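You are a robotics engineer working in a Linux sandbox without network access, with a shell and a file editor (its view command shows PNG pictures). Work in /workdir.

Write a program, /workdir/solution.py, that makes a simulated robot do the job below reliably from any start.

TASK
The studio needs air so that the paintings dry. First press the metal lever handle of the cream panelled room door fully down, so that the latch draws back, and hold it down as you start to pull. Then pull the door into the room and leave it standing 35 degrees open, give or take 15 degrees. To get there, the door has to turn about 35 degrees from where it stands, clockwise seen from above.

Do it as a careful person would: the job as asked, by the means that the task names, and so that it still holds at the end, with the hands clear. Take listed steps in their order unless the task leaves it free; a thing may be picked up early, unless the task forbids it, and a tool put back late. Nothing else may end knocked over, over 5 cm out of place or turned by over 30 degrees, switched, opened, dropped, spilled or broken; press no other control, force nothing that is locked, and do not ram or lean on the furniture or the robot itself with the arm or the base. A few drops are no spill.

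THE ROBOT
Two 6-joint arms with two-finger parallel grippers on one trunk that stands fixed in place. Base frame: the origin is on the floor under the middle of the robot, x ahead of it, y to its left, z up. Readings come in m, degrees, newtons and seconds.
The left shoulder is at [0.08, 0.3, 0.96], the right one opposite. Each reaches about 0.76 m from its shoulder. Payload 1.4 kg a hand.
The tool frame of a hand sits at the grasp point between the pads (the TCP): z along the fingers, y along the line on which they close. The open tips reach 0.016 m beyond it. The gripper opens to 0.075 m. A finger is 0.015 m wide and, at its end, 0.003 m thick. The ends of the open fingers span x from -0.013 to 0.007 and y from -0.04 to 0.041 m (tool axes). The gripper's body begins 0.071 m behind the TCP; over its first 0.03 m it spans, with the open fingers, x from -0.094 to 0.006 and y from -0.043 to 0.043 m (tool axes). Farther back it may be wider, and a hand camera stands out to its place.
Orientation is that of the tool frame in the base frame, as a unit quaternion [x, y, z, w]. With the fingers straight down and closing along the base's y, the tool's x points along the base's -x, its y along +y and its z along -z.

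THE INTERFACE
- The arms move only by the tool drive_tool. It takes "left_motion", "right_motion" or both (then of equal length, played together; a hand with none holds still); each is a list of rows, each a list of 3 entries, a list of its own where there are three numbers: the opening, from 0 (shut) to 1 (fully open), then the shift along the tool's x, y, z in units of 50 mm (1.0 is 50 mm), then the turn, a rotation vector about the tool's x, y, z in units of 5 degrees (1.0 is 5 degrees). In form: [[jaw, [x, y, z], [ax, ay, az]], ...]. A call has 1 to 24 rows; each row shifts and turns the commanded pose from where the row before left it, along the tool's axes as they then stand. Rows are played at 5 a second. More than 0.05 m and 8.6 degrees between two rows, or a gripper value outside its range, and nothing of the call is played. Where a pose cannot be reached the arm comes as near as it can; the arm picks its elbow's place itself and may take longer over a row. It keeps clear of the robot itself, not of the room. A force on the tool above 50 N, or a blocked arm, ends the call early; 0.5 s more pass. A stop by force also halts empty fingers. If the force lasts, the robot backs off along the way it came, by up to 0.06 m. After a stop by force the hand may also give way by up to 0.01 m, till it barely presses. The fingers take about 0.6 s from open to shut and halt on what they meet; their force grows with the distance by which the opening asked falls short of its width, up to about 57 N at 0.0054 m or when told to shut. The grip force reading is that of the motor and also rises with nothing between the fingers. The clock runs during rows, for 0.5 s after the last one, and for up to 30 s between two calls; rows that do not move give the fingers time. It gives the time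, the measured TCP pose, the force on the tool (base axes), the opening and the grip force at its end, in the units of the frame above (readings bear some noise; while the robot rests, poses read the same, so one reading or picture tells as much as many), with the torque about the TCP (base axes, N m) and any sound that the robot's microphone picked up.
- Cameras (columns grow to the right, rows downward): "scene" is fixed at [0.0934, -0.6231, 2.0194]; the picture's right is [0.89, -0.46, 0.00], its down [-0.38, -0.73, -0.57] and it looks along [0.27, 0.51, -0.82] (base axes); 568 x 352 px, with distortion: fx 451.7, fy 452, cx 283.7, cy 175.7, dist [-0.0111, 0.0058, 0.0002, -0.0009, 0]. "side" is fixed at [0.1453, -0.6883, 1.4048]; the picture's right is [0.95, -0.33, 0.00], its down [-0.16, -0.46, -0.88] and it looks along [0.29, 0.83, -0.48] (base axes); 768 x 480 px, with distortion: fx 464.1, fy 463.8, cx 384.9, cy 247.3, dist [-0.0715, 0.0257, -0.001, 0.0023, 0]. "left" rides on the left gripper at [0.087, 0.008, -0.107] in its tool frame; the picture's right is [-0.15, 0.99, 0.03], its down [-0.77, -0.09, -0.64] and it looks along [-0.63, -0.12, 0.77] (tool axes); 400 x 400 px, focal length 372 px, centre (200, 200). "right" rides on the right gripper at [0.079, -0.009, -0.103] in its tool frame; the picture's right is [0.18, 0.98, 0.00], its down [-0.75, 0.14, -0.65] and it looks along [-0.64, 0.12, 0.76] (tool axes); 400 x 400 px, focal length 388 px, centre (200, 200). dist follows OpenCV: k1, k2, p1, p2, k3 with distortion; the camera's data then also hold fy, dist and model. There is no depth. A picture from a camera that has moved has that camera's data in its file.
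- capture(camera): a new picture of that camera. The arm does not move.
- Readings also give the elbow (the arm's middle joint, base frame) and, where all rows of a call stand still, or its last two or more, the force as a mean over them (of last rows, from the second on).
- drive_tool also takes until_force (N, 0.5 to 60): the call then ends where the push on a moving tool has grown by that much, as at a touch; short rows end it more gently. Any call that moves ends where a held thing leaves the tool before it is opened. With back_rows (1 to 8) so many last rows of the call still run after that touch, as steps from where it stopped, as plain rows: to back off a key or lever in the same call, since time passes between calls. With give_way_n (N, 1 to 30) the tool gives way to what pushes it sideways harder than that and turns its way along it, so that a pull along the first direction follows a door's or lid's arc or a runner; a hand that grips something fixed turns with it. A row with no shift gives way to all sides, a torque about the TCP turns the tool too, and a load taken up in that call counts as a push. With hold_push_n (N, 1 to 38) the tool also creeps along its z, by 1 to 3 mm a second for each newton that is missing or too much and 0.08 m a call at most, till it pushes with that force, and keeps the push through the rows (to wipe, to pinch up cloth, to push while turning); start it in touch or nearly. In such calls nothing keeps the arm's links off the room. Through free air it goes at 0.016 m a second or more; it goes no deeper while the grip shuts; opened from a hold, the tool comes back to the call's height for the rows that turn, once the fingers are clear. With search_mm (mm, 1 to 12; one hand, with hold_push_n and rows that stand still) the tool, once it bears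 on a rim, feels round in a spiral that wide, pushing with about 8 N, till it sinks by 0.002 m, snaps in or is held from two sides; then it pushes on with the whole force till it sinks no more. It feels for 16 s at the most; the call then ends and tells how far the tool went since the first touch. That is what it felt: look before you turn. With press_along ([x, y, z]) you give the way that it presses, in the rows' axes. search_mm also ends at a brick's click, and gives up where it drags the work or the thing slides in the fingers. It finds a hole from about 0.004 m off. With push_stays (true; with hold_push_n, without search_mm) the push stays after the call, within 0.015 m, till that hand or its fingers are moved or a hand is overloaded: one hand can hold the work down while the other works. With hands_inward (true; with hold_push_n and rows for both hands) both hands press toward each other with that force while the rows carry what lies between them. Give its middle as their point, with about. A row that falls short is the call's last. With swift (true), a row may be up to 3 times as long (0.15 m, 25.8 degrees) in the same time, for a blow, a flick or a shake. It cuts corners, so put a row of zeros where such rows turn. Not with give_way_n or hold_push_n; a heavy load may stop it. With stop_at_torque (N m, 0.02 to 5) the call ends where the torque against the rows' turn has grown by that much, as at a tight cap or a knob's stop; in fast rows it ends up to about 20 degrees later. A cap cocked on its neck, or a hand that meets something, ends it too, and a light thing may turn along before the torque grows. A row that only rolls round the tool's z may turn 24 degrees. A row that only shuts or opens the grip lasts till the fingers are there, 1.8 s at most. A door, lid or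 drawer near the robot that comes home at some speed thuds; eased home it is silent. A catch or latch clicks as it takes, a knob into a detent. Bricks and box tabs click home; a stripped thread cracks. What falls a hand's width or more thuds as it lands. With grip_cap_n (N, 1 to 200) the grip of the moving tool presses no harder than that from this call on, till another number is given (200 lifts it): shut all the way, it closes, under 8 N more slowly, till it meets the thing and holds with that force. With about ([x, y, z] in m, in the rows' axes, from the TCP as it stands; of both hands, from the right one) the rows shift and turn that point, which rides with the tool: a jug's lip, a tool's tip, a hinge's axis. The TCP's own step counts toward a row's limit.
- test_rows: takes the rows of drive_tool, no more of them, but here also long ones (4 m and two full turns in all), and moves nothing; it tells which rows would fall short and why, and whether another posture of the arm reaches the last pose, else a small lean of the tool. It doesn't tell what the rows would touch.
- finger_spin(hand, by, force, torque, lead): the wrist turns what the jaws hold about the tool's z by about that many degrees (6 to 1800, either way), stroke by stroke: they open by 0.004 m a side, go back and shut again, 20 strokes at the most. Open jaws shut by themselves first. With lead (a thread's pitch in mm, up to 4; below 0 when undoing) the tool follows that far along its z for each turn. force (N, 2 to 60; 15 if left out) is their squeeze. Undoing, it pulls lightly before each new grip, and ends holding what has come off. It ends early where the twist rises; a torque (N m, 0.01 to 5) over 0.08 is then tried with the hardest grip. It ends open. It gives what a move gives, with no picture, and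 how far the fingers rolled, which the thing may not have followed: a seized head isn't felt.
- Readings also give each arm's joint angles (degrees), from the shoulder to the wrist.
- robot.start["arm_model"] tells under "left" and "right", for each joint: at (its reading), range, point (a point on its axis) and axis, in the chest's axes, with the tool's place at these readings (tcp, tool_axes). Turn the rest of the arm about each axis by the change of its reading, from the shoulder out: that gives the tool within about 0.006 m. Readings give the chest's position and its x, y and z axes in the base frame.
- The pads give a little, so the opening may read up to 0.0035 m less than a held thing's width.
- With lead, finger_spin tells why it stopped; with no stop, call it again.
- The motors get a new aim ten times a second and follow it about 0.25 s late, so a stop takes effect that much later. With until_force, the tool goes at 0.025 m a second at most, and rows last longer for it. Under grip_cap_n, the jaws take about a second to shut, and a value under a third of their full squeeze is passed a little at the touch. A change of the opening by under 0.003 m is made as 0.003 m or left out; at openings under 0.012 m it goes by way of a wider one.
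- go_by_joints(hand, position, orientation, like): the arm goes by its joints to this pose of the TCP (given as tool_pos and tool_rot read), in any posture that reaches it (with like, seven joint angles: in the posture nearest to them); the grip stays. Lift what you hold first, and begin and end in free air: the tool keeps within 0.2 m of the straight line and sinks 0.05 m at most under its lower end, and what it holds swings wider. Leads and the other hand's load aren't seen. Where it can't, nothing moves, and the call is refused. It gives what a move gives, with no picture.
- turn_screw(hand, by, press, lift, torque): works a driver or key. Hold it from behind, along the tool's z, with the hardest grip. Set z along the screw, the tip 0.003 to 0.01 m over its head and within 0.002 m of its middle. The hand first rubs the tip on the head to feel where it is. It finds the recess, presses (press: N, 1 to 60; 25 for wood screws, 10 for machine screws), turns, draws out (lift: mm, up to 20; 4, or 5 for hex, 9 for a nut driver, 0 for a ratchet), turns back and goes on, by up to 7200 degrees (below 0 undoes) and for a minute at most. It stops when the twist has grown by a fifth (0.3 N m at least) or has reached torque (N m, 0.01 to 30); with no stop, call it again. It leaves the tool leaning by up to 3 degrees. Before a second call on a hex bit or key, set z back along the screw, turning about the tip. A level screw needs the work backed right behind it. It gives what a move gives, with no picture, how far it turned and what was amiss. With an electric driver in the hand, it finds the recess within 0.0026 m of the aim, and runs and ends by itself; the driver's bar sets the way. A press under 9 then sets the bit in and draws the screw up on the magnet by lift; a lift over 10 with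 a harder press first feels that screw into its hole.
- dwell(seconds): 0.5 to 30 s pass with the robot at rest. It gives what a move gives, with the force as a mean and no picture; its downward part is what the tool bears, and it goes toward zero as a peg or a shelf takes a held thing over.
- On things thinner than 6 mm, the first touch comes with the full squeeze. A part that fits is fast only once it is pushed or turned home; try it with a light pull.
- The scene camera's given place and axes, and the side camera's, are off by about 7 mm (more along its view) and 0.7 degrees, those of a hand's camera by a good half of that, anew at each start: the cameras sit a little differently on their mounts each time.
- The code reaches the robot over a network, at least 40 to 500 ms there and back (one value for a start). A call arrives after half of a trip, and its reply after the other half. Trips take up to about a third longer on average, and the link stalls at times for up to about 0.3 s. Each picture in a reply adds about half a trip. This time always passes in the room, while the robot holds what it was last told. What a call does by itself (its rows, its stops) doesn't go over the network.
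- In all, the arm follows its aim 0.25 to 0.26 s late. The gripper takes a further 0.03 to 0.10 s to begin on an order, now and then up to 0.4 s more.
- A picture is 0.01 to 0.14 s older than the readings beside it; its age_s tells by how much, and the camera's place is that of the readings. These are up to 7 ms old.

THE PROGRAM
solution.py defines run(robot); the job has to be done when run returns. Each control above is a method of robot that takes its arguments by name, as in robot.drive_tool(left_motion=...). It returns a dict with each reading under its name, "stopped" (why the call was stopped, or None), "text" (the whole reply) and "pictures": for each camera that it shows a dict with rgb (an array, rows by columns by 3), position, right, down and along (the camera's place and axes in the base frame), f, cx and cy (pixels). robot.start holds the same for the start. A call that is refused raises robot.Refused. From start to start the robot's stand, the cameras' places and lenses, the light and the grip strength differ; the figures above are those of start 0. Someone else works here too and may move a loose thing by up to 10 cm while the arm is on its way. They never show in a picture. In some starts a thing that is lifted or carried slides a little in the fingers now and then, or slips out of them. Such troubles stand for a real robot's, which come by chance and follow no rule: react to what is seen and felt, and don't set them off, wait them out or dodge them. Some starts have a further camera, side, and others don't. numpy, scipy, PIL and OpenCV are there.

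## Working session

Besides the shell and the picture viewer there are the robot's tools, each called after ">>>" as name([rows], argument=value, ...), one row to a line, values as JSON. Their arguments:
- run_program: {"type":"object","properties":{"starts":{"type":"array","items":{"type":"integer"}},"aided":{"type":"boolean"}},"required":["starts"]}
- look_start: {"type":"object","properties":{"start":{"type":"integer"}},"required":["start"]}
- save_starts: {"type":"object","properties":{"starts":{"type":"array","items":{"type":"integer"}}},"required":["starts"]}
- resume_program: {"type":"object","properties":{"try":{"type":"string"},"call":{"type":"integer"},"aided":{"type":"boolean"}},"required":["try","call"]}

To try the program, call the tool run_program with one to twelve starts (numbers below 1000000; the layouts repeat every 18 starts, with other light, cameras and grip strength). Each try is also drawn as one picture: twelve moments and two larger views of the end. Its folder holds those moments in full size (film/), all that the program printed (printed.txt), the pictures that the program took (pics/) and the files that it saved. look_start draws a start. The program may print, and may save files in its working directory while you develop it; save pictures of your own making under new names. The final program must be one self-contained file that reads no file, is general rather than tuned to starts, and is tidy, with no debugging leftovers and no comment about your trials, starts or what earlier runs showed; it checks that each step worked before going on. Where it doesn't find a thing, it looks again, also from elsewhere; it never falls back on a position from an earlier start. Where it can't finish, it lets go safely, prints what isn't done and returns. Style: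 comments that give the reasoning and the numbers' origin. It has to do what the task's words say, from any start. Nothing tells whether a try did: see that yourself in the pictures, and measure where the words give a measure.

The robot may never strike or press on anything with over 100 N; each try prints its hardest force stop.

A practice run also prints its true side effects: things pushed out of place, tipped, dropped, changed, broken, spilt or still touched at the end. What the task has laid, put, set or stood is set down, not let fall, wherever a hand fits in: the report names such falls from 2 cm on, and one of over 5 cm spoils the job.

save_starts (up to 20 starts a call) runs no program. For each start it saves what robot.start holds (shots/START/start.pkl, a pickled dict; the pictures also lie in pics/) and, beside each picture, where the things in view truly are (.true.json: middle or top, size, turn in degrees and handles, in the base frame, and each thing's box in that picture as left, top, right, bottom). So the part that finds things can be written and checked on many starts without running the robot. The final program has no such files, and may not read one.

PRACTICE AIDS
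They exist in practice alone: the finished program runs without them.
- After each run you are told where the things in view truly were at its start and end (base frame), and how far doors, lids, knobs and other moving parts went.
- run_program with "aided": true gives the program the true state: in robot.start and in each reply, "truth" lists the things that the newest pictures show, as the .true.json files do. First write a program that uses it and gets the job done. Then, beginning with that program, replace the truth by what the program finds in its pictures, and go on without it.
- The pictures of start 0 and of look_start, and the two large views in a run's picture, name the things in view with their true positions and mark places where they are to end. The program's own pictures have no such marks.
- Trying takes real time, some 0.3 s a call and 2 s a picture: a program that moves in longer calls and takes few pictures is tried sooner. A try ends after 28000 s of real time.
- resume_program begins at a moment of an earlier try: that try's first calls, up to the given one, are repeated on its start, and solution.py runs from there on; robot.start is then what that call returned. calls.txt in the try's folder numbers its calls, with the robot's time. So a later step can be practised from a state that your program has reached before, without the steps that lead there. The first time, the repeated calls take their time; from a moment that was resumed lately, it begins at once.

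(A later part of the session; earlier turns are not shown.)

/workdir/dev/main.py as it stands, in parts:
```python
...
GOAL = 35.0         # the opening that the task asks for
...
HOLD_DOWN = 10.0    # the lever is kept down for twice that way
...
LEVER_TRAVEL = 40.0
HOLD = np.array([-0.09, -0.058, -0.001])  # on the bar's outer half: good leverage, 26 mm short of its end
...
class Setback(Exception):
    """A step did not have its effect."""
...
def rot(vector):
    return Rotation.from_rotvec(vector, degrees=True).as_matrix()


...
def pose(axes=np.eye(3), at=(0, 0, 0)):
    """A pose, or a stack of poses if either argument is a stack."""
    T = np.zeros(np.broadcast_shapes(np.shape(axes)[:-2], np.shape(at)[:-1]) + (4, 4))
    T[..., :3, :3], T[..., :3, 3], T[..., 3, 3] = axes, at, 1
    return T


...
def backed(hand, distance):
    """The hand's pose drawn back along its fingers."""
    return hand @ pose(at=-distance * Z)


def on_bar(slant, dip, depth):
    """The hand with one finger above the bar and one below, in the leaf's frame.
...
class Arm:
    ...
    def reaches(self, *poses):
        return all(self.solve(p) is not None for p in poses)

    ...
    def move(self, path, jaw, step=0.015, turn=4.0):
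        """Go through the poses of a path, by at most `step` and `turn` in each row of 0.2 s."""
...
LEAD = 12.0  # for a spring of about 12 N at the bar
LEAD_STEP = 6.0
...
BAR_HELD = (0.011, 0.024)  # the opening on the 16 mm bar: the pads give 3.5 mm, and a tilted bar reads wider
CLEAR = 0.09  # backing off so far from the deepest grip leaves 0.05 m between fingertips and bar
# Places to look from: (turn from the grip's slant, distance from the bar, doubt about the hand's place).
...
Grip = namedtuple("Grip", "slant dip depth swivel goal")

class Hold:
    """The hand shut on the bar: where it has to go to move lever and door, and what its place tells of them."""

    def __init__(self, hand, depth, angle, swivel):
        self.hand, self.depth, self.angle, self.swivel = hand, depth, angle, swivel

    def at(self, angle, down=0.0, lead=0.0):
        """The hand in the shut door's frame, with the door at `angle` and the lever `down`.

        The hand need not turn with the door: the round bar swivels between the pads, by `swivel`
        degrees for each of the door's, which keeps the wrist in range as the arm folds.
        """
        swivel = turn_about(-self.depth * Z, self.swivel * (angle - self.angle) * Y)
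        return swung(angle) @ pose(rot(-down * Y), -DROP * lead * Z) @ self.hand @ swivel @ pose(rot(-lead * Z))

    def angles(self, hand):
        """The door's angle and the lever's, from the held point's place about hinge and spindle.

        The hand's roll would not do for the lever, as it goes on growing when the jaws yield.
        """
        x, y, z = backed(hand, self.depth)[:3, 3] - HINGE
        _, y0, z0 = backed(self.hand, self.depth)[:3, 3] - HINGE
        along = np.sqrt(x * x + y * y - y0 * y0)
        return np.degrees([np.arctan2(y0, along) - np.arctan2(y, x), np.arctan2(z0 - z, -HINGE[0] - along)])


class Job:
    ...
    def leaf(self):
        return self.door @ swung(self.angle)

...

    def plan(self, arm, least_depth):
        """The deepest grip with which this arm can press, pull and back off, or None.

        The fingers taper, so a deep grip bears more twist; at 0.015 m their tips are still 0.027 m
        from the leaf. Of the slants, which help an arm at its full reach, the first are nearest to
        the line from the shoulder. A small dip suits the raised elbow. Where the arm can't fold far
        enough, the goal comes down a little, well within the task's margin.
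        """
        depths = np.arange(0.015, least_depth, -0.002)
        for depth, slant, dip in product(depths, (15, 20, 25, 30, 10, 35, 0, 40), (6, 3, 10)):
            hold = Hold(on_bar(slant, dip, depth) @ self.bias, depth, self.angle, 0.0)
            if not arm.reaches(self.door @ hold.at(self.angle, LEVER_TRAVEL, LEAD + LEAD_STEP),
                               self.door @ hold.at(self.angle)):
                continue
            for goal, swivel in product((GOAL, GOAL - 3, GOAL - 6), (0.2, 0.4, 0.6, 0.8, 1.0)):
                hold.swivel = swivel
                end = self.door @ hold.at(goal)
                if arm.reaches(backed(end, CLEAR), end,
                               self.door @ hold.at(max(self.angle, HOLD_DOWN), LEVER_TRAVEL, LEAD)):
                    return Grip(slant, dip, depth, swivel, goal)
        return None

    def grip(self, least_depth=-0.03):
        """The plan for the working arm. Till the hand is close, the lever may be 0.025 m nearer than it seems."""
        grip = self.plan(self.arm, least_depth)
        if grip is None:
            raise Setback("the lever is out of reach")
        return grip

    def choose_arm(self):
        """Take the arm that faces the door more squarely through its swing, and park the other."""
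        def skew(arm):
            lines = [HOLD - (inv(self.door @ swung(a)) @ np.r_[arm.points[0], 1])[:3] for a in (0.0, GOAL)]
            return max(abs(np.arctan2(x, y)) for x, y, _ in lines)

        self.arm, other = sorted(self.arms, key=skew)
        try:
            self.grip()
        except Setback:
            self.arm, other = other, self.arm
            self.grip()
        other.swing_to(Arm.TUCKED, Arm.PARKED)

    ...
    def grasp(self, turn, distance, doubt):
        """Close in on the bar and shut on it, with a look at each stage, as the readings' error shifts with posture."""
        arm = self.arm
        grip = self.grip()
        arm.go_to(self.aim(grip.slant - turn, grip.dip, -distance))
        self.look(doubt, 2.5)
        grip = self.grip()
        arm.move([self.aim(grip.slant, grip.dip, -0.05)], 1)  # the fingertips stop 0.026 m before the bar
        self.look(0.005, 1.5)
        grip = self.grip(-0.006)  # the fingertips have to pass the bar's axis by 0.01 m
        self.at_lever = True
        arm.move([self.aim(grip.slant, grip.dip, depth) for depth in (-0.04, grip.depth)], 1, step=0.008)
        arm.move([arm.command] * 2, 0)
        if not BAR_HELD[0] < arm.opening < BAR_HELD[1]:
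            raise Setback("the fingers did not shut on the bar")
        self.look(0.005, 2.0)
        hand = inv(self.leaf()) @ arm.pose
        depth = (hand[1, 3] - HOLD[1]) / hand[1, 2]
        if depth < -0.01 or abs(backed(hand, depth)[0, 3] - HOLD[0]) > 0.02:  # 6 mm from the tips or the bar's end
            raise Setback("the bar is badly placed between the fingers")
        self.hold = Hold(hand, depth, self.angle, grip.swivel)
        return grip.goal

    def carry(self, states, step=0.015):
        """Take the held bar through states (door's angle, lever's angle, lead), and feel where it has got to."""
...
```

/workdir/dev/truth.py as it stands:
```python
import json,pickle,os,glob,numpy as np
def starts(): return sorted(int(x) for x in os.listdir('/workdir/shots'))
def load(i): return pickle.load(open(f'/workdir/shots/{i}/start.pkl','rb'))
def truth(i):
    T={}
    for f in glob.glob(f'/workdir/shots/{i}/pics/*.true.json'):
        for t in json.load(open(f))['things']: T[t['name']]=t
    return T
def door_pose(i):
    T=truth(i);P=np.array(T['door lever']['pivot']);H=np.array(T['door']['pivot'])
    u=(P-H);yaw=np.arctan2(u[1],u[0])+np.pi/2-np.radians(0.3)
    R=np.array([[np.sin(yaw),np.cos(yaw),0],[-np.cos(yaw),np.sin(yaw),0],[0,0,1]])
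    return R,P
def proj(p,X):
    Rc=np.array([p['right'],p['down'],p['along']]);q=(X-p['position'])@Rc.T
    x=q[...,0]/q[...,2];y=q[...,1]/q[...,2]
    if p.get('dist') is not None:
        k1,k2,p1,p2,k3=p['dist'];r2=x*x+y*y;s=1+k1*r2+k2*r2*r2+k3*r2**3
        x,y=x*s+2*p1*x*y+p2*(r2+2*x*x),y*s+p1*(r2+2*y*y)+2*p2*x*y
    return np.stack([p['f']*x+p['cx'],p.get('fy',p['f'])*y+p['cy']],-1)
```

```bash
cd /workdir && tail -5 runs/008_start24/moves.txt && python - <<'E'
s=open('dev/main.py').read()
a=s.index("    def plan(self, arm, least_depth):");b=s.index("    def choose_arm(")
s=s[:a]+'''    def plan(self, least_depth=-0.035):
        """The deepest grip with which the arm can press, pull and back off.

        The fingers taper, so a deep grip bears more twist; at 0.015 m their tips are still 0.027 m
        from the leaf. Slant and dip put the hand in line with a far-reaching arm, and a greater dip
        lifts the wrist of a folded one. Where it can't fold far enough even so, the goal comes down
        a little, well within the task's margin. Till the hand is close, a grip that falls short
        has to do, for the lever may be 0.025 m nearer than it seems.
        """
        arm, door, angle = self.arm, self.door, self.angle
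        for depth in np.arange(0.015, least_depth, -0.002):
            holds = {(slant, dip): Hold(on_bar(slant, dip, depth) @ self.bias, depth, angle, 0.0)
                     for slant, dip in product((15, 20, 25, 30, 10, 35, 0), (6, 3, 10, 14))}
            holds = {key: hold for key, hold in holds.items()
                     if arm.reaches(door @ hold.at(angle, LEVER_TRAVEL, LEAD + LEAD_STEP), door @ hold.at(angle))}
            for goal, key, swivel in product((GOAL, GOAL - 3, GOAL - 6), holds, (0.2, 0.4, 0.6, 0.8, 1.0)):
                hold = holds[key]._replace(swivel=swivel)
                end = door @ hold.at(goal)
                if arm.reaches(backed(end, CLEAR), end, door @ hold.at(HOLD_DOWN, LEVER_TRAVEL, LEAD)):
                    return Grip(*key, depth, swivel, goal)
        raise Setback("the lever is out of reach")

'''+s[b:]
s=s.replace("self.grip(-0.006)  # the fingertips have to pass the bar's axis by 0.01 m","self.plan(SHALLOWEST)").replace("self.grip(","self.plan(")
s=s.replace("if depth < -0.01 or abs(backed(hand, depth)[0, 3] - HOLD[0]) > 0.02:  # 6 mm from the tips or the bar's end","if depth < SHALLOWEST or abs(backed(hand, depth)[0, 3] - HOLD[0]) > 0.02:  # or 6 mm from the bar's end")
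s=s.replace("CLEAR = 0.09 ","SHALLOWEST = -0.012  # at this depth the fingertips pass the bar's axis by only 4 mm\nCLEAR = 0.09 ")
s=s.replace('''class Hold:
    """The hand shut on the bar: where it has to go to move lever and door, and what its place tells of them."""

    def __init__(self, hand, depth, angle, swivel):
        self.hand, self.depth, self.angle, self.swivel = hand, depth, angle, swivel
''','''class Hold(namedtuple("Hold", "hand depth angle swivel")):
    """The hand shut on the bar: its pose in the leaf's frame and its depth, as taken with the door at `angle`."""
''')
open('dev/main.py','w').write(s)
E
cat > dev/t_mc.py <<'E'
import sys,time;sys.path.insert(0,'dev')
from truth import *
import main as S
np.set_printoptions(precision=0,suppress=True,linewidth=200)
class R: pass
rng=np.random.default_rng(1)
for i in map(int,sys.argv[1].split(',')):
    r=R();r.start=load(i);j=S.Job(r);j.arm=j.arms[i in(7,10)];o=[];tm=0
    for k in range(int(sys.argv[2])):
        j.door=S.pose(at=rng.normal(size=3)*[.008,.012,.014])@S.pose(*door_pose(i));j.bias=S.pose(S.rot(rng.normal(size=3)*[2,2,3]));t=time.time()
        try: g=j.plan(S.SHALLOWEST);o.append('%d/%d/%d/%d'%(g.slant,g.dip,round(g.depth*1e3),g.goal))
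        except S.Setback: o.append('NONE')
        tm=max(tm,time.time()-t)
    print(i,'%.1fs'%tm,*o)
E
export OMP_NUM_THREADS=1; python dev/t_mc.py 6,9,11,15,5,3 20 > dev/o1.txt & python dev/t_mc.py 1,8,16,7 20 > dev/o2.txt; wait; cat dev/o1.txt dev/o2.txt
```

```text
['ease_up'] 43.3 err [  2.1  -1.1 -22.8] [ -1.7  -1.2 -14.4] q [ 24  31 113 -54  92  68] F [2.1, 0.5, -0.5] M 0.07 o 0.0154 [15.7, 9.8] 
['ease_up'] 48.6 err [ 2.2 -0.6 -2.8] [-0.4 -0.3 -0.7] q [ 24  29 112 -48  90  82] F [-1.0, 0.4, -3.5] M 0.20 o 0.0154 [1.9, 9.8] 
['swing'] 54.0 err [ 3.8  0.2 -3.3] [ 0.7 -0.   0.3] q [ 35 -15 159 -50 109  85] F [5.1, 4.3, -1.9] M 0.23 o 0.0154 [2.6, 28.6] 
['let_go'] 55.4 err [ 3.4  0.3 -2. ] [ 0.3 -0.3 -0.1] q [ 35 -15 160 -50 109  84] F [3.3, 0.5, -0.6] M 0.10 o 0.0749 [-0.0, 28.6] ['heard: thud']
['let_go'] 57.8 err [2.9 1.8 3.1] [-0.5 -0.2  0.1] q [ 48 -49 170 -27 122  85] F [4.9, 2.2, -1.5] M 0.09 o 0.0749 [-0.0, 28.6] 
6 0.3s 15/10/15/35 15/6/15/35 15/6/15/35 15/10/15/35 25/14/15/35 15/6/15/35 15/6/15/35 15/6/15/35 15/6/15/35 15/6/15/35 15/10/15/35 15/10/15/35 15/6/15/35 15/6/15/35 15/10/15/35 15/6/15/35 15/10/15/35 15/6/15/35 15/10/15/35 15/10/15/35
9 0.1s 15/6/15/35 15/10/15/35 15/6/15/35 15/6/15/35 15/6/15/35 15/14/15/35 15/10/15/35 15/6/15/35 15/6/15/35 15/14/15/35 15/6/15/35 15/14/15/35 15/10/15/35 15/6/15/35 15/6/15/35 15/6/15/35 15/10/15/35 15/10/15/35 15/6/15/35 15/6/15/35
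11 0.1s 15/6/15/35 15/6/15/35 15/6/15/35 15/6/15/35 15/6/15/35 15/6/15/35 15/6/15/35 15/6/15/35 15/6/15/35 15/6/15/35 15/6/15/35 15/6/15/35 15/6/15/35 15/6/15/35 15/10/15/35 15/6/15/35 15/10/15/35 15/6/15/35 15/6/15/35 15/6/15/35
15 0.1s 15/10/15/35 15/6/15/35 15/14/15/35 15/6/15/35 15/6/15/35 15/6/15/35 15/6/15/35 15/10/15/35 15/10/15/35 15/6/15/35 15/6/15/35 15/6/15/35 15/6/15/35 15/10/15/35 15/10/15/35 15/6/15/35 15/6/15/35 15/6/15/35 15/6/15/35 15/6/15/35
5 0.1s 15/6/15/35 15/6/15/35 15/6/15/35 15/6/15/35 15/6/15/35 15/6/15/35 15/6/15/35 15/6/15/35 15/10/15/35 15/6/15/35 15/6/15/35 15/6/15/35 15/6/15/35 15/6/15/35 15/6/15/35 15/6/15/35 15/6/15/35 15/6/15/35 15/10/15/35 15/6/15/35
3 0.1s 15/6/15/35 15/6/15/35 15/6/15/35 15/6/15/35 15/6/15/35 15/6/15/35 15/6/15/35 15/6/15/35 15/6/15/35 15/6/15/35 15/10/15/35 15/6/15/35 15/6/15/35 15/10/15/35 15/6/15/35 15/6/15/35 15/10/15/35 15/14/15/35 15/6/15/35 15/6/15/35
1 1.6s 25/6/-1/35 20/3/7/35 20/3/13/35 25/6/13/35 15/6/15/35 25/3/-3/35 15/3/15/35 20/3/13/35 20/3/-3/35 20/3/7/35 20/6/5/35 20/6/-1/35 25/3/9/35 20/3/11/35 25/6/-3/35 25/3/-1/35 20/6/7/35 25/3/3/35 20/6/-7/35 20/6/7/35
8 1.1s 30/6/5/35 20/6/13/35 25/6/9/35 25/3/15/35 25/3/7/35 25/10/5/35 25/6/15/35 35/3/11/35 25/3/13/35 25/6/15/35 30/3/1/35 20/6/13/35 25/6/15/35 30/3/5/35 25/3/13/35 20/3/7/35 25/6/13/35 20/6/11/35 20/3/15/35 20/3/3/35
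16 1.4s 25/3/7/35 25/3/15/35 20/3/9/35 20/3/5/35 30/3/15/35 25/3/9/35 20/3/1/35 25/3/7/35 20/3/15/35 30/3/5/35 25/6/13/35 25/3/-3/35 20/6/15/35 20/3/11/35 25/6/15/35 25/3/-1/35 20/6/-5/35 20/3/15/35 25/6/7/35 25/3/3/35
7 1.3s 35/10/13/35 35/3/1/35 20/6/15/35 25/3/15/35 30/6/15/35 30/6/11/35 25/6/11/35 20/6/15/35 30/10/-3/35 20/3/15/35 30/6/13/35 35/6/1/35 35/10/1/35 35/10/15/35 35/10/9/35 25/6/3/35 30/3/15/35 30/6/3/35 30/6/13/35 30/3/13/35
```

```bash
cd /workdir && cat > dev/faults.py <<'E'

_run1 = run
def run(robot):
    global find_door, see_hand
    fault = FAULTS.get(round(float(robot.start['pictures']['scene']['position'][0]), 4))
    print('FAULT', fault)
    used = []
    def once(n=1):
        used.append(1); return len(used) <= n
    def slip(self):
        a = self.arm
        a.move([a.command], 0.4); a.move([backed(a.command, 0.05)], 0.4); a.move([a.command] * 2, 0)
    if fault == 'shallow':
        p = Job.plan; Job.plan = lambda self, *a: p(self, *a)._replace(depth=-0.007)
    if fault == 'dip':
        p = Job.plan; Job.plan = lambda self, *a: p(self, *a)._replace(dip=14, slant=25, swivel=1.0)
    if fault in ('slip18', 'slip23', 'blindslip'):
        s = Job.swing
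        def swing(self, goal):
            if once():
                s(self, 24 if fault == 'slip23' else 18); slip(self); self.carry([(self.angle + 5, 0, 0)])
            s(self, goal)
        Job.swing = swing
    if fault == 'slip3':
        u = Job.unlatch
        def unlatch(self, lead):
            if once():
                self.carry([(1, 40, lead), (2, 40, lead)], step=0.004); slip(self); self.carry([(8, 40, lead)])
            u(self, lead)
        Job.unlatch = unlatch
    if fault in ('blind', 'blindslip', 'none'):
        f = find_door
        find_door = lambda v, e, t: (0, None, None) if t < 1 or fault == 'none' else f(v, e, t)
    if fault == 'look':
        h = see_hand
        def see_hand(*a):
            o = h(*a)
            return (o[0], 0) if once(2) else o
    if fault == 'latched':
        pr = Job.press
        def press(self):
            if once():
                self.carry([(1, 0, 0), (2, 0, 0)], step=0.004)
                if self.angle < 0.7: raise Setback('door does not follow')
                print('NOT NOTICED'); raise Setback('x')
            return pr(self)
        Job.press = press
    _run1(robot)
E
cat > dev/mkfault.py <<'E'
import sys;sys.path.insert(0,'dev')
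from truth import *
F={round(float(load(int(a.split('=')[0]))['pictures']['scene']['position'][0]),4):a.split('=')[1] for a in sys.argv[1:]}
open('solution.py','w').write(open('dev/main.py').read()+open('dev/wrap.py').read()+'\nFAULTS=%r\n'%F+open('dev/faults.py').read());print(F)
E
python dev/mkfault.py 18=shallow 16=shallow 24=dip 4=slip18 9=slip23 2=slip3 14=blind 10=blind 12=look 13=latched 5=none
```

```text
{0.3197: 'shallow', 0.2682: 'shallow', 0.1446: 'dip', 0.2952: 'slip18', 0.4792: 'slip23', 0.1483: 'slip3', 0.472: 'blind', 0.1585: 'blind', 0.283: 'look', 0.1258: 'latched', 0.1851: 'none'}
```

>>> run_program(starts=[18,16,24,4,9,2,14,10,12,13,5], aided=true)

```text
start 18: the program ran to its end; ended at 61 s after 20 calls; force stops 0; side effects: none; picture: runs/009_start18/film.png
truly, at the start (base frame, m): door lever middle [0.805, 0.114, 1.024], turned to -0.0 degrees (shut 0.0, open 40.0); door middle [0.594, 0.311, 1.002], turned to 0.0 degrees (shut 0.0, open 100.0)
truly, at the end (base frame, m): door lever middle [0.467, -0.097, 1.024], turned to -0.0 degrees (shut 0.0, open 40.0); door middle [0.403, 0.185, 1.002], turned to 34.0 degrees (shut 0.0, open 100.0)
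truly, parts that move: door lever turns from 0 (shut) to 40 (open) degrees: -0 at the start, -0 to 40 on the way, -0 at the end; door turns from 0 (shut) to 100 (open) degrees: 0 at the start, 0 to 34 on the way, 34 at the end
FAULT shallow
  find: share 0.77 [ 821.1   69.9 1026.7] [-43.]
  find: share 0.69 [ 820.8   78.9 1018.5] [-43.]
  plan right [25.0, 3.0, 0.009, 0.8, 35.0] 0.6s
  plan right [25.0, 3.0, 0.009, 0.8, 35.0] 0.7s
  see: tcp [-103.3 -166.9   13.3] vs expected [ 6.1  5.2 -8. ] [-0.7 -1.6  0.2] share 0.71
  plan right [25.0, 3.0, -0.001, 0.8, 35.0] 1.5s
  see: tcp [-111.6 -104.9    7.8] vs expected [ 1.5 -0.3 -0.1] [-0.4  0.2  0.4] share 0.7
  plan right [25.0, 3.0, -0.001, 0.8, 35.0] 1.4s
  see: tcp [-96.  -64.3  -4.7] vs expected [ 3.  -0.7 -0.1] [ 0.1  0.4 -0.1] share 0.69
  state [ 0. 40. 12.] felt lever 37.6 door -0.1 true [38.0, 0.0] o 0.0165
  state [ 0. 40. 18.] felt lever 38.7 door -0.1 true [40.0, 0.1] o 0.0175
  see: tcp [-67.8 -60.  -63. ] vs expected [-3.3 -4.2  7. ] [ 2.3 -1.3  0.7] share 0.75
  SEEN lever 40.7 true [40.0, 0.1]
  state [ 2. 40. 18.] felt lever 39.2 door 1.8 true [40.0, 1.9] o 0.0175
  state [10. 40. 18.] felt lever 39.4 door 9.7 true [40.0, 9.6] o 0.018
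  state [10.  0.  0.] felt lever 1.2 door 9.9 true [-0.0, 9.6] o 0.0158
  state [35.  0.  0.] felt lever 2.3 door 34.7 true [-0.0, 34.0] o 0.0158
  swing: 34.1 share 0.74
Done: the door stands 34 degrees open and the hands are clear.

start 16: the program ran to its end; ended at 64 s after 21 calls; force stops 0; side effects: none; picture: runs/009_start16/film.png
truly, at the start (base frame, m): door lever middle [0.818, 0.091, 1.029], turned to -0.0 degrees (shut 0.0, open 40.0); door middle [0.615, 0.296, 1.007], turned to 0.0 degrees (shut 0.0, open 100.0)
truly, at the end (base frame, m): door lever middle [0.471, -0.108, 1.029], turned to -0.0 degrees (shut 0.0, open 40.0); door middle [0.418, 0.176, 1.007], turned to 34.1 degrees (shut 0.0, open 100.0)
truly, parts that move: door lever turns from 0 (shut) to 40 (open) degrees: -0 at the start, -0 to 40 on the way, -0 at the end; door turns from 0 (shut) to 100 (open) degrees: 0 at the start, 0 to 34.1 on the way, 34.1 at the end
FAULT shallow
  find: share 0.68 [ 842.6   45.  1019.1] [-46.3]
  find: share 0.63 [ 830.2   51.3 1023.6] [-45.2]
  plan right [20.0, 3.0, -0.001, 0.8, 35.0] 1.3s
  plan right [20.0, 3.0, -0.001, 0.8, 35.0] 1.4s
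  see: tcp [ -76.7 -156.3   -4.1] vs expected [ -9.  -12.2   5. ] [ 0.5 -0.1  3.9] share 0.71
  plan right [25.0, 3.0, 0.005, 1.0, 35.0] 0.9s
  see: tcp [-107.4 -103.7   10.2] vs expected [-2.  -0.7  3.5] [-0.2  0.5 -0.2] share 0.7
  plan right [25.0, 3.0, 0.009, 1.0, 35.0] 0.6s
  see: tcp [-93.7 -63.8  -2. ] vs expected [ 0.8 -0.7  1.4] [ 0.2  0.3 -0.1] share 0.71
  state [ 0. 40. 12.] felt lever 38.9 door -0.0 true [37.0, 0.0] o 0.016
  state [ 0. 40. 18.] felt lever 40.7 door -0.0 true [39.8, 0.0] o 0.0166
  state [ 0. 40. 24.] felt lever 40.8 door -0.0 true [40.0, -0.0] o 0.0177
  see: tcp [-69.5 -61.  -59. ] vs expected [-4.7  0.9  5.1] [ 0.5 -1.  -0.3] share 0.71
  SEEN lever 39.2 true [40.0, -0.0]
  state [ 2. 40. 24.] felt lever 41.9 door 1.9 true [40.0, 1.9] o 0.0177
  state [10. 40. 24.] felt lever 43.6 door 9.8 true [40.0, 9.6] o 0.0181
  ! ['ease_up'] heard: thud
  state [10.  0.  0.] felt lever 0.5 door 9.9 true [-0.0, 9.6] o 0.0149
  state [35.  0.  0.] felt lever 1.7 door 34.4 true [-0.0, 34.1] o 0.0141
  swing: 34.1 share 0.76
Done: the door stands 34 degrees open and the hands are clear.

start 24: the program ran to its end; ended at 57 s after 20 calls; force stops 0; side effects: none; picture: runs/009_start24/film.png
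truly, at the start (base frame, m): door lever middle [0.769, 0.055, 1.011], turned to -0.0 degrees (shut 0.0, open 40.0); door middle [0.573, 0.267, 0.989], turned to 0.0 degrees (shut 0.0, open 100.0)
truly, at the end (base frame, m): door lever middle [0.409, -0.132, 1.011], turned to -0.0 degrees (shut 0.0, open 40.0); door middle [0.369, 0.154, 0.989], turned to 34.6 degrees (shut 0.0, open 100.0)
truly, parts that move: door lever turns from 0 (shut) to 40 (open) degrees: -0 at the start, -0 to 40 on the way, -0 at the end; door turns from 0 (shut) to 100 (open) degrees: 0 at the start, 0 to 34.6 on the way, 34.6 at the end
FAULT dip
  find: share 0.72 [ 786.6    4.6 1017.6] [-47.5]
  find: share 0.65 [ 787.3   10.2 1009.1] [-47.5]
  plan right [15.0, 6.0, 0.015, 0.8, 35.0] 0.1s
  plan right [15.0, 6.0, 0.015, 0.8, 35.0] 0.1s
  see: tcp [ -81.6 -152.2    9. ] vs expected [-12.1 -14.2   8.9] [ 2.4  0.7 -1.8] share 0.69
  plan right [15.0, 6.0, 0.015, 0.8, 35.0] 0.1s
  see: tcp [-107.3 -100.7   10.7] vs expected [-0.4  1.1  7.1] [ 1.  -0.3 -1.4] share 0.7
  plan right [15.0, 10.0, 0.015, 0.8, 35.0] 0.1s
  see: tcp [-88.4 -44.6  -2.5] vs expected [3.3 1.1 0.7] [0.5 0.3 0.1] share 0.74
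  state [ 0. 40. 12.] felt lever 40.0 door 0.2 true [40.0, -0.0] o 0.0166
  state [ 0. 40. 18.] felt lever 40.7 door 0.2 true [40.0, -0.0] o 0.0187
  see: tcp [-63.1 -39.9 -58. ] vs expected [-3.6 -0.1  7.5] [-1.5  1.2 -0.4] share 0.73
  SEEN lever 41.0 true [40.0, -0.0]
  state [ 2. 40. 18.] felt lever 40.2 door 1.7 true [40.0, 1.4] o 0.0187
  state [10. 40. 18.] felt lever 40.1 door 9.5 true [40.0, 9.2] o 0.0197
  state [10.  0.  0.] felt lever 1.8 door 9.9 true [2.1, 9.9] o 0.0154
  state [35.  0.  0.] felt lever 2.1 door 34.8 true [2.7, 34.6] o 0.0151
  swing: 34.5 share 0.67
Done: the door stands 35 degrees open and the hands are clear.

start 4: the program ran to its end; ended at 92 s after 36 calls; force stops 0; side effects: none; picture: runs/009_start4/film.png
truly, at the start (base frame, m): door lever middle [0.77, 0.086, 1.015], turned to -0.0 degrees (shut 0.0, open 40.0); door middle [0.574, 0.298, 0.993], turned to 0.0 degrees (shut 0.0, open 100.0)
truly, at the end (base frame, m): door lever middle [0.418, -0.1, 1.015], turned to -0.0 degrees (shut 0.0, open 40.0); door middle [0.374, 0.185, 0.993], turned to 34.0 degrees (shut 0.0, open 100.0)
truly, parts that move: door lever turns from 0 (shut) to 40 (open) degrees: -0 at the start, -0 to 40 on the way, -0 at the end; door turns from 0 (shut) to 100 (open) degrees: 0 at the start, 0 to 34 on the way, 34 at the end
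FAULT slip18
  find: share 0.75 [ 784.6   43.4 1015. ] [-47.1]
  find: share 0.52 [ 785.8   37.3 1021.3] [-48.]
  plan right [15.0, 6.0, 0.015, 0.8, 35.0] 0.1s
  plan right [15.0, 6.0, 0.015, 0.8, 35.0] 0.1s
  see: tcp [ -79.4 -167.2   15.6] vs expected [ 0.4  3.3 -7.9] [-0.7  0.5 -0.1] share 0.76
  plan right [15.0, 6.0, 0.015, 0.8, 35.0] 0.1s
  see: tcp [-101.3 -108.2    9.4] vs expected [-0.3 -0.9 -0.2] [-0.3  1.4 -0.3] share 0.69
  plan right [15.0, 6.0, 0.015, 0.8, 35.0] 0.1s
  see: tcp [-84.8 -40.9   3.1] vs expected [0.9 0.4 3.2] [ 0.5 -0.   0.3] share 0.72
  state [ 0. 40. 12.] felt lever 39.5 door 0.0 true [40.0, 0.1] o 0.0145
  state [ 0. 40. 18.] felt lever 39.8 door -0.1 true [40.0, 0.1] o 0.0152
  see: tcp [-64.4 -36.9 -51.5] vs expected [1.8 0.4 3.9] [-0.1 -0.6  1.2] share 0.7
  SEEN lever 40.0 true [40.0, 0.1]
  state [ 2. 40. 18.] felt lever 39.7 door 1.7 true [40.0, 1.9] o 0.0152
  state [10. 40. 18.] felt lever 41.8 door 9.4 true [40.0, 9.4] o 0.0152
  state [10.  0.  0.] felt lever 1.1 door 9.8 true [-0.0, 9.7] o 0.0139
  state [18.  0.  0.] felt lever 1.3 door 17.6 true [-0.0, 17.3] o 0.0142
Setback: the bar slipped out of the fingers.
  swing: 17.3 share 0.74
  plan right [0.0, 6.0, 0.015, 0.8, 35.0] 0.4s
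  see: tcp [ -73.3 -188.7   19.6] vs expected [ 4.3  7.4 -2.8] [ 0.5 -1.4  0.9] share 0.75
  plan right [0.0, 10.0, 0.015, 0.6, 35.0] 0.4s
  see: tcp [ -86.1 -111.9    5.8] vs expected [-2.6 -5.2 -0.7] [-1.2  0.8 -1. ] share 0.7
  plan right [0.0, 6.0, 0.015, 0.8, 35.0] 0.4s
  see: tcp [-92.  -43.3   2.4] vs expected [1.4 0.4 0.8] [-0.   0.5  0.1] share 0.66
  state [35.  0.  0.] felt lever -0.5 door 34.6 true [-0.0, 34.0] o 0.0145
  swing: 34.0 share 0.72
Done: the door stands 34 degrees open and the hands are clear.

start 9: the program ran to its end; ended at 85 s after 36 calls; force stops 0; side effects: none; picture: runs/009_start9/film.png
truly, at the start (base frame, m): door lever middle [0.76, 0.08, 1.013], turned to -0.0 degrees (shut 0.0, open 40.0); door middle [0.544, 0.271, 0.991], turned to 0.0 degrees (shut 0.0, open 100.0)
truly, at the end (base frame, m): door lever middle [0.421, -0.141, 1.013], turned to -0.0 degrees (shut 0.0, open 40.0); door middle [0.352, 0.139, 0.991], turned to 34.6 degrees (shut 0.0, open 100.0)
truly, parts that move: door lever turns from 0 (shut) to 40 (open) degrees: -0 at the start, -0 to 40 on the way, -0 at the end; door turns from 0 (shut) to 100 (open) degrees: 0 at the start, 0 to 34.6 on the way, 34.6 at the end
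FAULT slip23
  find: share 0.75 [ 775.3   39.5 1018.8] [-41.3]
  find: share 0.68 [ 780.4   40.5 1013.6] [-41.6]
  plan right [15.0, 6.0, 0.015, 0.6, 35.0] 0.1s
  plan right [15.0, 6.0, 0.015, 0.6, 35.0] 0.1s
  see: tcp [ -70.4 -164.6   17.1] vs expected [-9.   3.1 -6.6] [ 1.5 -0.4  5.4] share 0.71
  plan right [15.0, 6.0, 0.015, 0.6, 35.0] 0.1s
  see: tcp [-102.4 -107.8   10.6] vs expected [ 0.3 -2.9 -0.4] [ 0.2  0.9 -0.9] share 0.68
  plan right [15.0, 6.0, 0.015, 0.6, 35.0] 0.1s
  see: tcp [-86.1 -46.7  -1.4] vs expected [ 0.4 -0.8 -0.6] [ 0.4  0.4 -0.2] share 0.77
  state [ 0. 40. 12.] felt lever 41.8 door 0.1 true [40.0, 0.1] o 0.0146
  state [ 0. 40. 18.] felt lever 42.1 door 0.1 true [40.0, 0.1] o 0.015
  see: tcp [-61.8 -40.8 -54.7] vs expected [-2.2  2.8  6.4] [-0.1 -0.5  0.4] share 0.8
  SEEN lever 40.4 true [40.0, 0.1]
  state [ 2. 40. 18.] felt lever 42.0 door 1.8 true [40.0, 1.8] o 0.0154
  state [10. 40. 18.] felt lever 43.4 door 9.6 true [40.0, 9.5] o 0.0157
  ! ['ease_up'] heard: thud
  state [10.  0.  0.] felt lever 0.6 door 9.8 true [-0.0, 9.8] o 0.0142
  state [24.  0.  0.] felt lever 1.0 door 23.6 true [-0.0, 23.6] o 0.0142
Setback: the bar slipped out of the fingers.
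  swing: 23.8 share 0.81
  plan right [0.0, 10.0, 0.015, 0.4, 35.0] 0.3s
  see: tcp [ -69.5 -189.5   22.9] vs expected [ 1.4  5.9 -4.3] [-0.1 -0.2  1.1] share 0.69
  plan right [10.0, 14.0, 0.015, 1.0, 35.0] 0.1s
  see: tcp [ -98.8 -110.6    3.2] vs expected [ 0.6 -5.  -0.8] [-1.1  0.  -2.3] share 0.64
  plan right [10.0, 14.0, 0.015, 1.0, 35.0] 0.2s
  see: tcp [-89.6 -41.6  -4.6] vs expected [2.  1.6 3.5] [ 0.6 -0.5  0.4] share 0.68
  state [35.  0.  0.] felt lever -0.3 door 34.7 true [-0.0, 34.5] o 0.0136
  swing: 34.6 share 0.76
Done: the door stands 35 degrees open and the hands are clear.

start 2: the program ran to its end; ended at 75 s after 25 calls; force stops 0; side effects: none; picture: runs/009_start2/film.png
truly, at the start (base frame, m): door lever middle [0.788, 0.085, 1.021], turned to -0.0 degrees (shut 0.0, open 40.0); door middle [0.577, 0.282, 0.999], turned to 0.0 degrees (shut 0.0, open 100.0)
truly, at the end (base frame, m): door lever middle [0.439, -0.129, 1.021], turned to -0.0 degrees (shut 0.0, open 40.0); door middle [0.379, 0.154, 0.999], turned to 34.9 degrees (shut 0.0, open 100.0)
truly, parts that move: door lever turns from 0 (shut) to 40 (open) degrees: -0 at the start, -0 to 40 on the way, -0 at the end; door turns from 0 (shut) to 100 (open) degrees: 0 at the start, 0 to 34.9 on the way, 34.9 at the end
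FAULT slip3
  find: share 0.73 [ 809.7   35.4 1010.9] [-43.8]
  find: share 0.68 [ 808.3   47.8 1021.2] [-42.7]
  plan right [15.0, 6.0, 0.015, 0.6, 35.0] 0.1s
  plan right [15.0, 6.0, 0.015, 0.6, 35.0] 0.1s
  see: tcp [ -68.9 -155.3   -7.6] vs expected [ -8.2 -20.3   6. ] [ 1.  -0.8 -0.7] share 0.74
  plan right [15.0, 6.0, 0.015, 0.6, 35.0] 0.1s
  see: tcp [-102.2 -108.   -14.3] vs expected [ 0.9 -3.3 -1.9] [-0.1  0.3 -1. ] share 0.71
  plan right [15.0, 6.0, 0.015, 0.6, 35.0] 0.1s
  see: tcp [-80.5 -42.4  -3. ] vs expected [-1.9  1.4  3.8] [0.8 0.4 0.3] share 0.72
  state [ 0. 40. 12.] felt lever 40.6 door -0.0 true [40.0, 0.0] o 0.015
  state [ 0. 40. 18.] felt lever 41.2 door -0.0 true [40.0, 0.0] o 0.0167
  see: tcp [-57.2 -37.7 -54.4] vs expected [-3.6 -0.6  6.1] [ 1.2 -0.1 -0.1] share 0.77
  SEEN lever 41.2 true [40.0, 0.0]
  state [ 2. 40. 18.] felt lever 41.5 door 1.7 true [40.0, 1.8] o 0.0167
  state [ 8. 40. 18.] felt lever 43.7 door 7.6 true [40.0, 7.6] o 0.0194
  state [ 2. 40. 18.] felt lever 41.9 door 1.7 true [40.0, 1.6] o 0.019
  state [10. 40. 18.] felt lever 43.8 door 9.6 true [40.0, 9.5] o 0.019
  state [10.  0.  0.] felt lever 1.6 door 9.9 true [-0.0, 9.8] o 0.0146
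  state [35.  0.  0.] felt lever 1.9 door 34.8 true [-0.0, 34.9] o 0.0146
  swing: 34.8 share 0.64
Done: the door stands 35 degrees open and the hands are clear.

start 14: the program ran to its end; ended at 67 s after 26 calls; force stops 0; side effects: none; picture: runs/009_start14/film.png
truly, at the start (base frame, m): door lever middle [0.779, 0.126, 1.021], turned to -0.0 degrees (shut 0.0, open 40.0); door middle [0.561, 0.315, 1.0], turned to 0.0 degrees (shut 0.0, open 100.0)
truly, at the end (base frame, m): door lever middle [0.437, -0.101, 1.021], turned to -0.0 degrees (shut 0.0, open 40.0); door middle [0.367, 0.179, 1.0], turned to 35.0 degrees (shut 0.0, open 100.0)
truly, parts that move: door lever turns from 0 (shut) to 40 (open) degrees: -0 at the start, -0 to 40 on the way, -0 at the end; door turns from 0 (shut) to 100 (open) degrees: 0 at the start, 0 to 35 on the way, 35 at the end
FAULT blind
  find: share 0.65 [ 809.    55.8 1016.3] [-42.9]
  find: share 0.16 [ 788.8    3.2 1017.8] [-52.5]
  plan right [15.0, 6.0, 0.015, 0.6, 35.0] 0.1s
  plan right [15.0, 6.0, 0.015, 0.6, 35.0] 0.1s
  see: tcp [ -70.1 -186.    21.8] vs expected [-11.4   5.7 -29.9] [-3.2 -0.6 -3.2] share 0.77
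  plan right [20.0, 3.0, 0.003, 0.8, 35.0] 1.1s
  see: tcp [ -98.3 -105.6   11.5] vs expected [-8.   1.5  4.2] [-0.6  1.1  1.9] share 0.69
  plan right [20.0, 3.0, 0.007, 0.8, 35.0] 0.7s
  see: tcp [-81.6 -39.1   3. ] vs expected [-3.4 -6.7 14.7] [0.6 0.2 0.7] share 0.73
  state [ 0. 40. 12.] felt lever 41.0 door 0.1 true [40.0, 0.6] o 0.0143
  state [ 0. 40. 18.] felt lever 41.7 door 0.0 true [40.0, 0.6] o 0.0146
  see: tcp [-59.4 -34.2 -47.9] vs expected [-4.5  1.9  6.8] [ 1.4 -2.7 -0.2] share 0.71
  SEEN lever 39.8 true [40.0, 0.6]
  state [ 2. 40. 18.] felt lever 45.3 door 2.0 true [40.0, 3.0] o 0.0146
  state [10. 40. 18.] felt lever 49.3 door 9.8 true [40.0, 11.0] o 0.0148
  ! ['ease_up'] heard: thud
  state [10.  0.  0.] felt lever 5.7 door 10.0 true [-0.0, 10.9] o 0.014
  state [35.  0.  0.] felt lever 7.0 door 34.1 true [-0.0, 35.0] o 0.0143
  see: tcp [-106.9 -142.2   27.9] vs expected [23.4 11.4 -4.2] [0.9 0.7 2.5] share 0.71
Done: the door stands 34 degrees open and the hands are clear.

start 10: the program ran to its end; ended at 60 s after 26 calls; force stops 0; side effects: none; picture: runs/009_start10/film.png
truly, at the start (base frame, m): door lever middle [0.812, -0.056, 1.029], turned to -0.0 degrees (shut 0.0, open 40.0); door middle [0.828, 0.232, 1.007], turned to 0.0 degrees (shut 0.0, open 100.0)
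truly, at the end (base frame, m): door lever middle [0.43, 0.07, 1.029], turned to -0.0 degrees (shut 0.0, open 40.0); door middle [0.605, 0.299, 1.007], turned to 34.4 degrees (shut 0.0, open 100.0)
truly, parts that move: door lever turns from 0 (shut) to 40 (open) degrees: -0 at the start, -0 to 40 on the way, -0 at the end; door turns from 0 (shut) to 100 (open) degrees: 0 at the start, 0 to 34.4 on the way, 34.4 at the end
FAULT blind
  find: share 0.14 [ 495.1  130.8 1021.3] [-113.4]
  find: share 0.56 [ 805.5 -102.4 1024.9] [-94.5]
  plan left [25.0, 3.0, 0.009, 0.6, 35.0] 0.7s
  plan left [25.0, 3.0, 0.009, 0.6, 35.0] 0.7s
  see: tcp [ -98.2 -144.2   -3.8] vs expected [  0.2 -12.1  14.4] [0.8 0.  0.9] share 0.62
  plan left [20.0, 6.0, 0.015, 0.6, 35.0] 0.1s
  see: tcp [-103.6 -103.9   11.9] vs expected [-1.6 -0.3  3.7] [ 0.5 -0.5 -0.1] share 0.62
  plan left [15.0, 6.0, 0.015, 0.4, 35.0] 0.1s
  see: tcp [-83.3 -47.1  -2.3] vs expected [-1.8 -1.1 -2.1] [ 0.7 -0.   0.3] share 0.75
  state [ 0. 40. 12.] felt lever 40.4 door 0.3 true [40.0, -0.0] o 0.0149
  state [ 0. 40. 18.] felt lever 41.2 door 0.2 true [40.0, -0.0] o 0.0162
  see: tcp [-57.8 -41.  -54.3] vs expected [-5.2 -1.2  7.8] [ 1.  -0.2 -0.2] share 0.79
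  SEEN lever 41.5 true [40.0, -0.0]
  state [ 2. 40. 18.] felt lever 41.1 door 2.0 true [40.0, 1.7] o 0.0171
  state [10. 40. 18.] felt lever 42.9 door 9.7 true [40.0, 9.4] o 0.0173
  ! ['ease_up'] heard: thud
  state [10.  0.  0.] felt lever 1.4 door 9.9 true [0.3, 9.6] o 0.0146
  state [35.  0.  0.] felt lever 2.0 door 34.6 true [-0.0, 34.4] o 0.0146
  see: tcp [-104.4 -145.2   18.9] vs expected [15.4  6.4 -6.6] [-0.5  0.1 -0.8] share 0.61
Done: the door stands 35 degrees open and the hands are clear.

start 12: the program ran to its end; ended at 70 s after 28 calls; force stops 0; side effects: none; picture: runs/009_start12/film.png
truly, at the start (base frame, m): door lever middle [0.779, 0.116, 1.011], turned to -0.0 degrees (shut 0.0, open 40.0); door middle [0.571, 0.315, 0.99], turned to 0.0 degrees (shut 0.0, open 100.0)
truly, at the end (base frame, m): door lever middle [0.433, -0.093, 1.011], turned to -0.0 degrees (shut 0.0, open 40.0); door middle [0.374, 0.19, 0.99], turned to 34.6 degrees (shut 0.0, open 100.0)
truly, parts that move: door lever turns from 0 (shut) to 40 (open) degrees: -0 at the start, -0 to 40 on the way, -0 at the end; door turns from 0 (shut) to 100 (open) degrees: 0 at the start, 0 to 34.6 on the way, 34.6 at the end
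FAULT look
  find: share 0.75 [ 808.4   76.  1019.1] [-44.1]
  find: share 0.64 [ 801.3   76.  1010.4] [-43.7]
  plan right [20.0, 3.0, 0.015, 0.8, 35.0] 0.2s
  plan right [20.0, 3.0, 0.015, 0.8, 35.0] 0.2s
  see: tcp [ -85.7 -155.8   20. ] vs expected [-5.9 13.6  3.5] [-1.5  0.3 -1.7] share 0.68
Setback: the hand's camera does not find the handle.
  swing: -0.0 share 0.72
  plan right [20.0, 3.0, 0.015, 0.8, 35.0] 0.2s
  see: tcp [-106.4 -182.2   13.9] vs expected [-7.1 15.   2.8] [-1.4  0.8 -1.3] share 0.69
Setback: the hand's camera does not find the handle.
  swing: -0.0 share 0.76
  plan right [20.0, 3.0, 0.015, 0.8, 35.0] 0.2s
  see: tcp [ -77.7 -209.8   31.9] vs expected [-2.7 19.9  7.2] [-0.1 -0.5 -1.2] share 0.73
  plan right [15.0, 6.0, 0.015, 0.6, 35.0] 0.1s
  see: tcp [ -96.8 -110.5    5.9] vs expected [-5.5 -5.4 -0.7] [-1.2  0.7  0. ] share 0.65
  plan right [15.0, 6.0, 0.015, 0.8, 35.0] 0.1s
  see: tcp [-84.3 -41.6   0.7] vs expected [-2.  -5.5  3.1] [ 0.5 -0.2  0.4] share 0.75
  state [-0. 40. 12.] felt lever 44.0 door 0.0 true [40.0, 0.3] o 0.0147
  state [-0. 40. 18.] felt lever 44.6 door 0.0 true [40.0, 0.3] o 0.0164
  see: tcp [-60.1 -35.4 -53. ] vs expected [-4.3  5.4  7. ] [ 0.9 -1.6 -0.2] share 0.68
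  SEEN lever 40.9 true [40.0, 0.3]
  state [ 2. 40. 18.] felt lever 44.5 door 1.8 true [40.0, 2.1] o 0.0166
  state [10. 40. 18.] felt lever 45.6 door 9.5 true [40.0, 9.8] o 0.017
  state [10.  0.  0.] felt lever 4.5 door 9.8 true [0.5, 10.0] o 0.014
  state [35.  0.  0.] felt lever 4.9 door 34.5 true [-0.0, 34.6] o 0.0146
  swing: 34.7 share 0.69
Done: the door stands 35 degrees open and the hands are clear.

start 13: the program ran to its end; ended at 77 s after 32 calls; force stops 1, the hardest at 58 N; side effects: none; picture: runs/009_start13/film.png
truly, at the start (base frame, m): door lever middle [0.807, 0.081, 1.026], turned to -0.0 degrees (shut 0.0, open 40.0); door middle [0.604, 0.286, 1.004], turned to 0.0 degrees (shut 0.0, open 100.0)
truly, at the end (base frame, m): door lever middle [0.468, -0.115, 1.026], turned to -0.0 degrees (shut 0.0, open 40.0); door middle [0.412, 0.168, 1.004], turned to 33.5 degrees (shut 0.0, open 100.0)
truly, parts that move: door lever turns from 0 (shut) to 40 (open) degrees: -0 at the start, -0 to 40 on the way, -0 at the end; door turns from 0 (shut) to 100 (open) degrees: 0 at the start, 0 to 33.5 on the way, 33.5 at the end
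ht [15.0, 3.0, 0.015, 0.6, 35.0] 0.1s
  see: tcp [-87.8 -45.8   1.4] vs expected [ 2.1 -0.6 -3. ] [0.4 0.3 0.1] share 0.75
  ! ['press'] stops so far: 1, the hardest at 58 N
  ! ['press'] stopped in row 5 (right hand): the force on the tool passed its limit at 58 N (the readings are from after the stop); the commanded pose is now the measured one
Setback: the right arm did not finish a move (stopped in row 5 (right hand): the force on the tool passed its limit at 58 N (the readings are from after the stop); the commanded pose is now the measured one).
  ! ['let_go'] stops so far: 1, the hardest at 58 N
  ! ['let_go'] stops so far: 1, the hardest at 58 N
  swing: 0.2 share 0.72
  plan right [15.0, 3.0, 0.015, 0.6, 35.0] 0.1s
  ! ['grasp'] stops so far: 1, the hardest at 58 N
  ! ['grasp'] stops so far: 1, the hardest at 58 N
  see: tcp [ -98.8 -186.6   -0.8] vs expected [ 0.9  2.6 -0.5] [ 0.  -1.5  0.6] share 0.74
  plan right [20.0, 3.0, 0.015, 0.8, 35.0] 0.2s
  ! ['grasp'] stops so far: 1, the hardest at 58 N
  see: tcp [-105.  -106.1    4. ] vs expected [-0.2 -1.4  4.1] [-0.3  0.1 -0.7] share 0.71
  plan right [15.0, 3.0, 0.015, 0.6, 35.0] 0.1s
  ! ['grasp'] stops so far: 1, the hardest at 58 N
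  ! ['grasp'] stops so far: 1, the hardest at 58 N
  see: tcp [-88.2 -46.5   0.5] vs expected [ 0.2 -0.7 -2.3] [0.1 0.6 0.1] share 0.75
  ! ['press'] stops so far: 1, the hardest at 58 N
  state [ 0.2 40.  12. ] felt lever 35.4 door 0.1 true [40.0, 0.0] o 0.0156
  ! ['press'] stops so far: 1, the hardest at 58 N
  state [ 0.2 40.  18. ] felt lever 34.9 door 0.1 true [40.0, 0.1] o 0.0167
  see: tcp [-65.5 -39.6 -53.4] vs expected [ 0.3 -7.4  7.9] [1.5 0.2 0.4] share 0.79
  SEEN lever 39.2 true [40.0, 0.1]
  ! ['unlatch'] stops so far: 1, the hardest at 58 N
  state [ 2.2 40.  18. ] felt lever 35.2 door 1.9 true [40.0, 1.8] o 0.0169
  ! ['unlatch'] stops so far: 1, the hardest at 58 N
  state [10. 40. 18.] felt lever 38.2 door 9.5 true [40.0, 9.3] o 0.0173
  ! ['ease_up'] stops so far: 1, the hardest at 58 N
  ! ['ease_up'] stops so far: 1, the hardest at 58 N
  state [10.  0.  0.] felt lever 2.4 door 9.9 true [3.1, 9.6] o 0.0148
  ! ['swing'] stops so far: 1, the hardest at 58 N
  state [35.  0.  0.] felt lever 2.0 door 34.3 true [2.0, 33.5] o 0.015
  ! ['let_go'] heard: thud
  ! ['let_go'] stops so far: 1, the hardest at 58 N
  ! ['let_go'] stops so far: 1, the hardest at 58 N
  swing: 33.4 share 0.71
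Done: the door stands 33 degrees open and the hands are clear.

start 5: the program ran to its end; ended at 7 s after 6 calls; force stops 0; side effects: none; picture: runs/009_start5/film.png
truly, at the start (base frame, m): door lever middle [0.759, 0.084, 1.03], turned to -0.0 degrees (shut 0.0, open 40.0); door middle [0.537, 0.268, 1.008], turned to 0.0 degrees (shut 0.0, open 100.0)
truly, at the end (base frame, m): door lever middle [0.759, 0.084, 1.03], turned to -0.0 degrees (shut 0.0, open 40.0); door middle [0.537, 0.268, 1.008], turned to 0.0 degrees (shut 0.0, open 100.0)
truly, parts that move: door lever turns from 0 (shut) to 40 (open) degrees: -0 at the start, -0 to -0 on the way, -0 at the end; door turns from 0 (shut) to 100 (open) degrees: 0 at the start, 0 to 0 on the way, 0 at the end
FAULT none
Not done: no camera finds the door. The door was last known to stand 0 degrees open, of 35.
```

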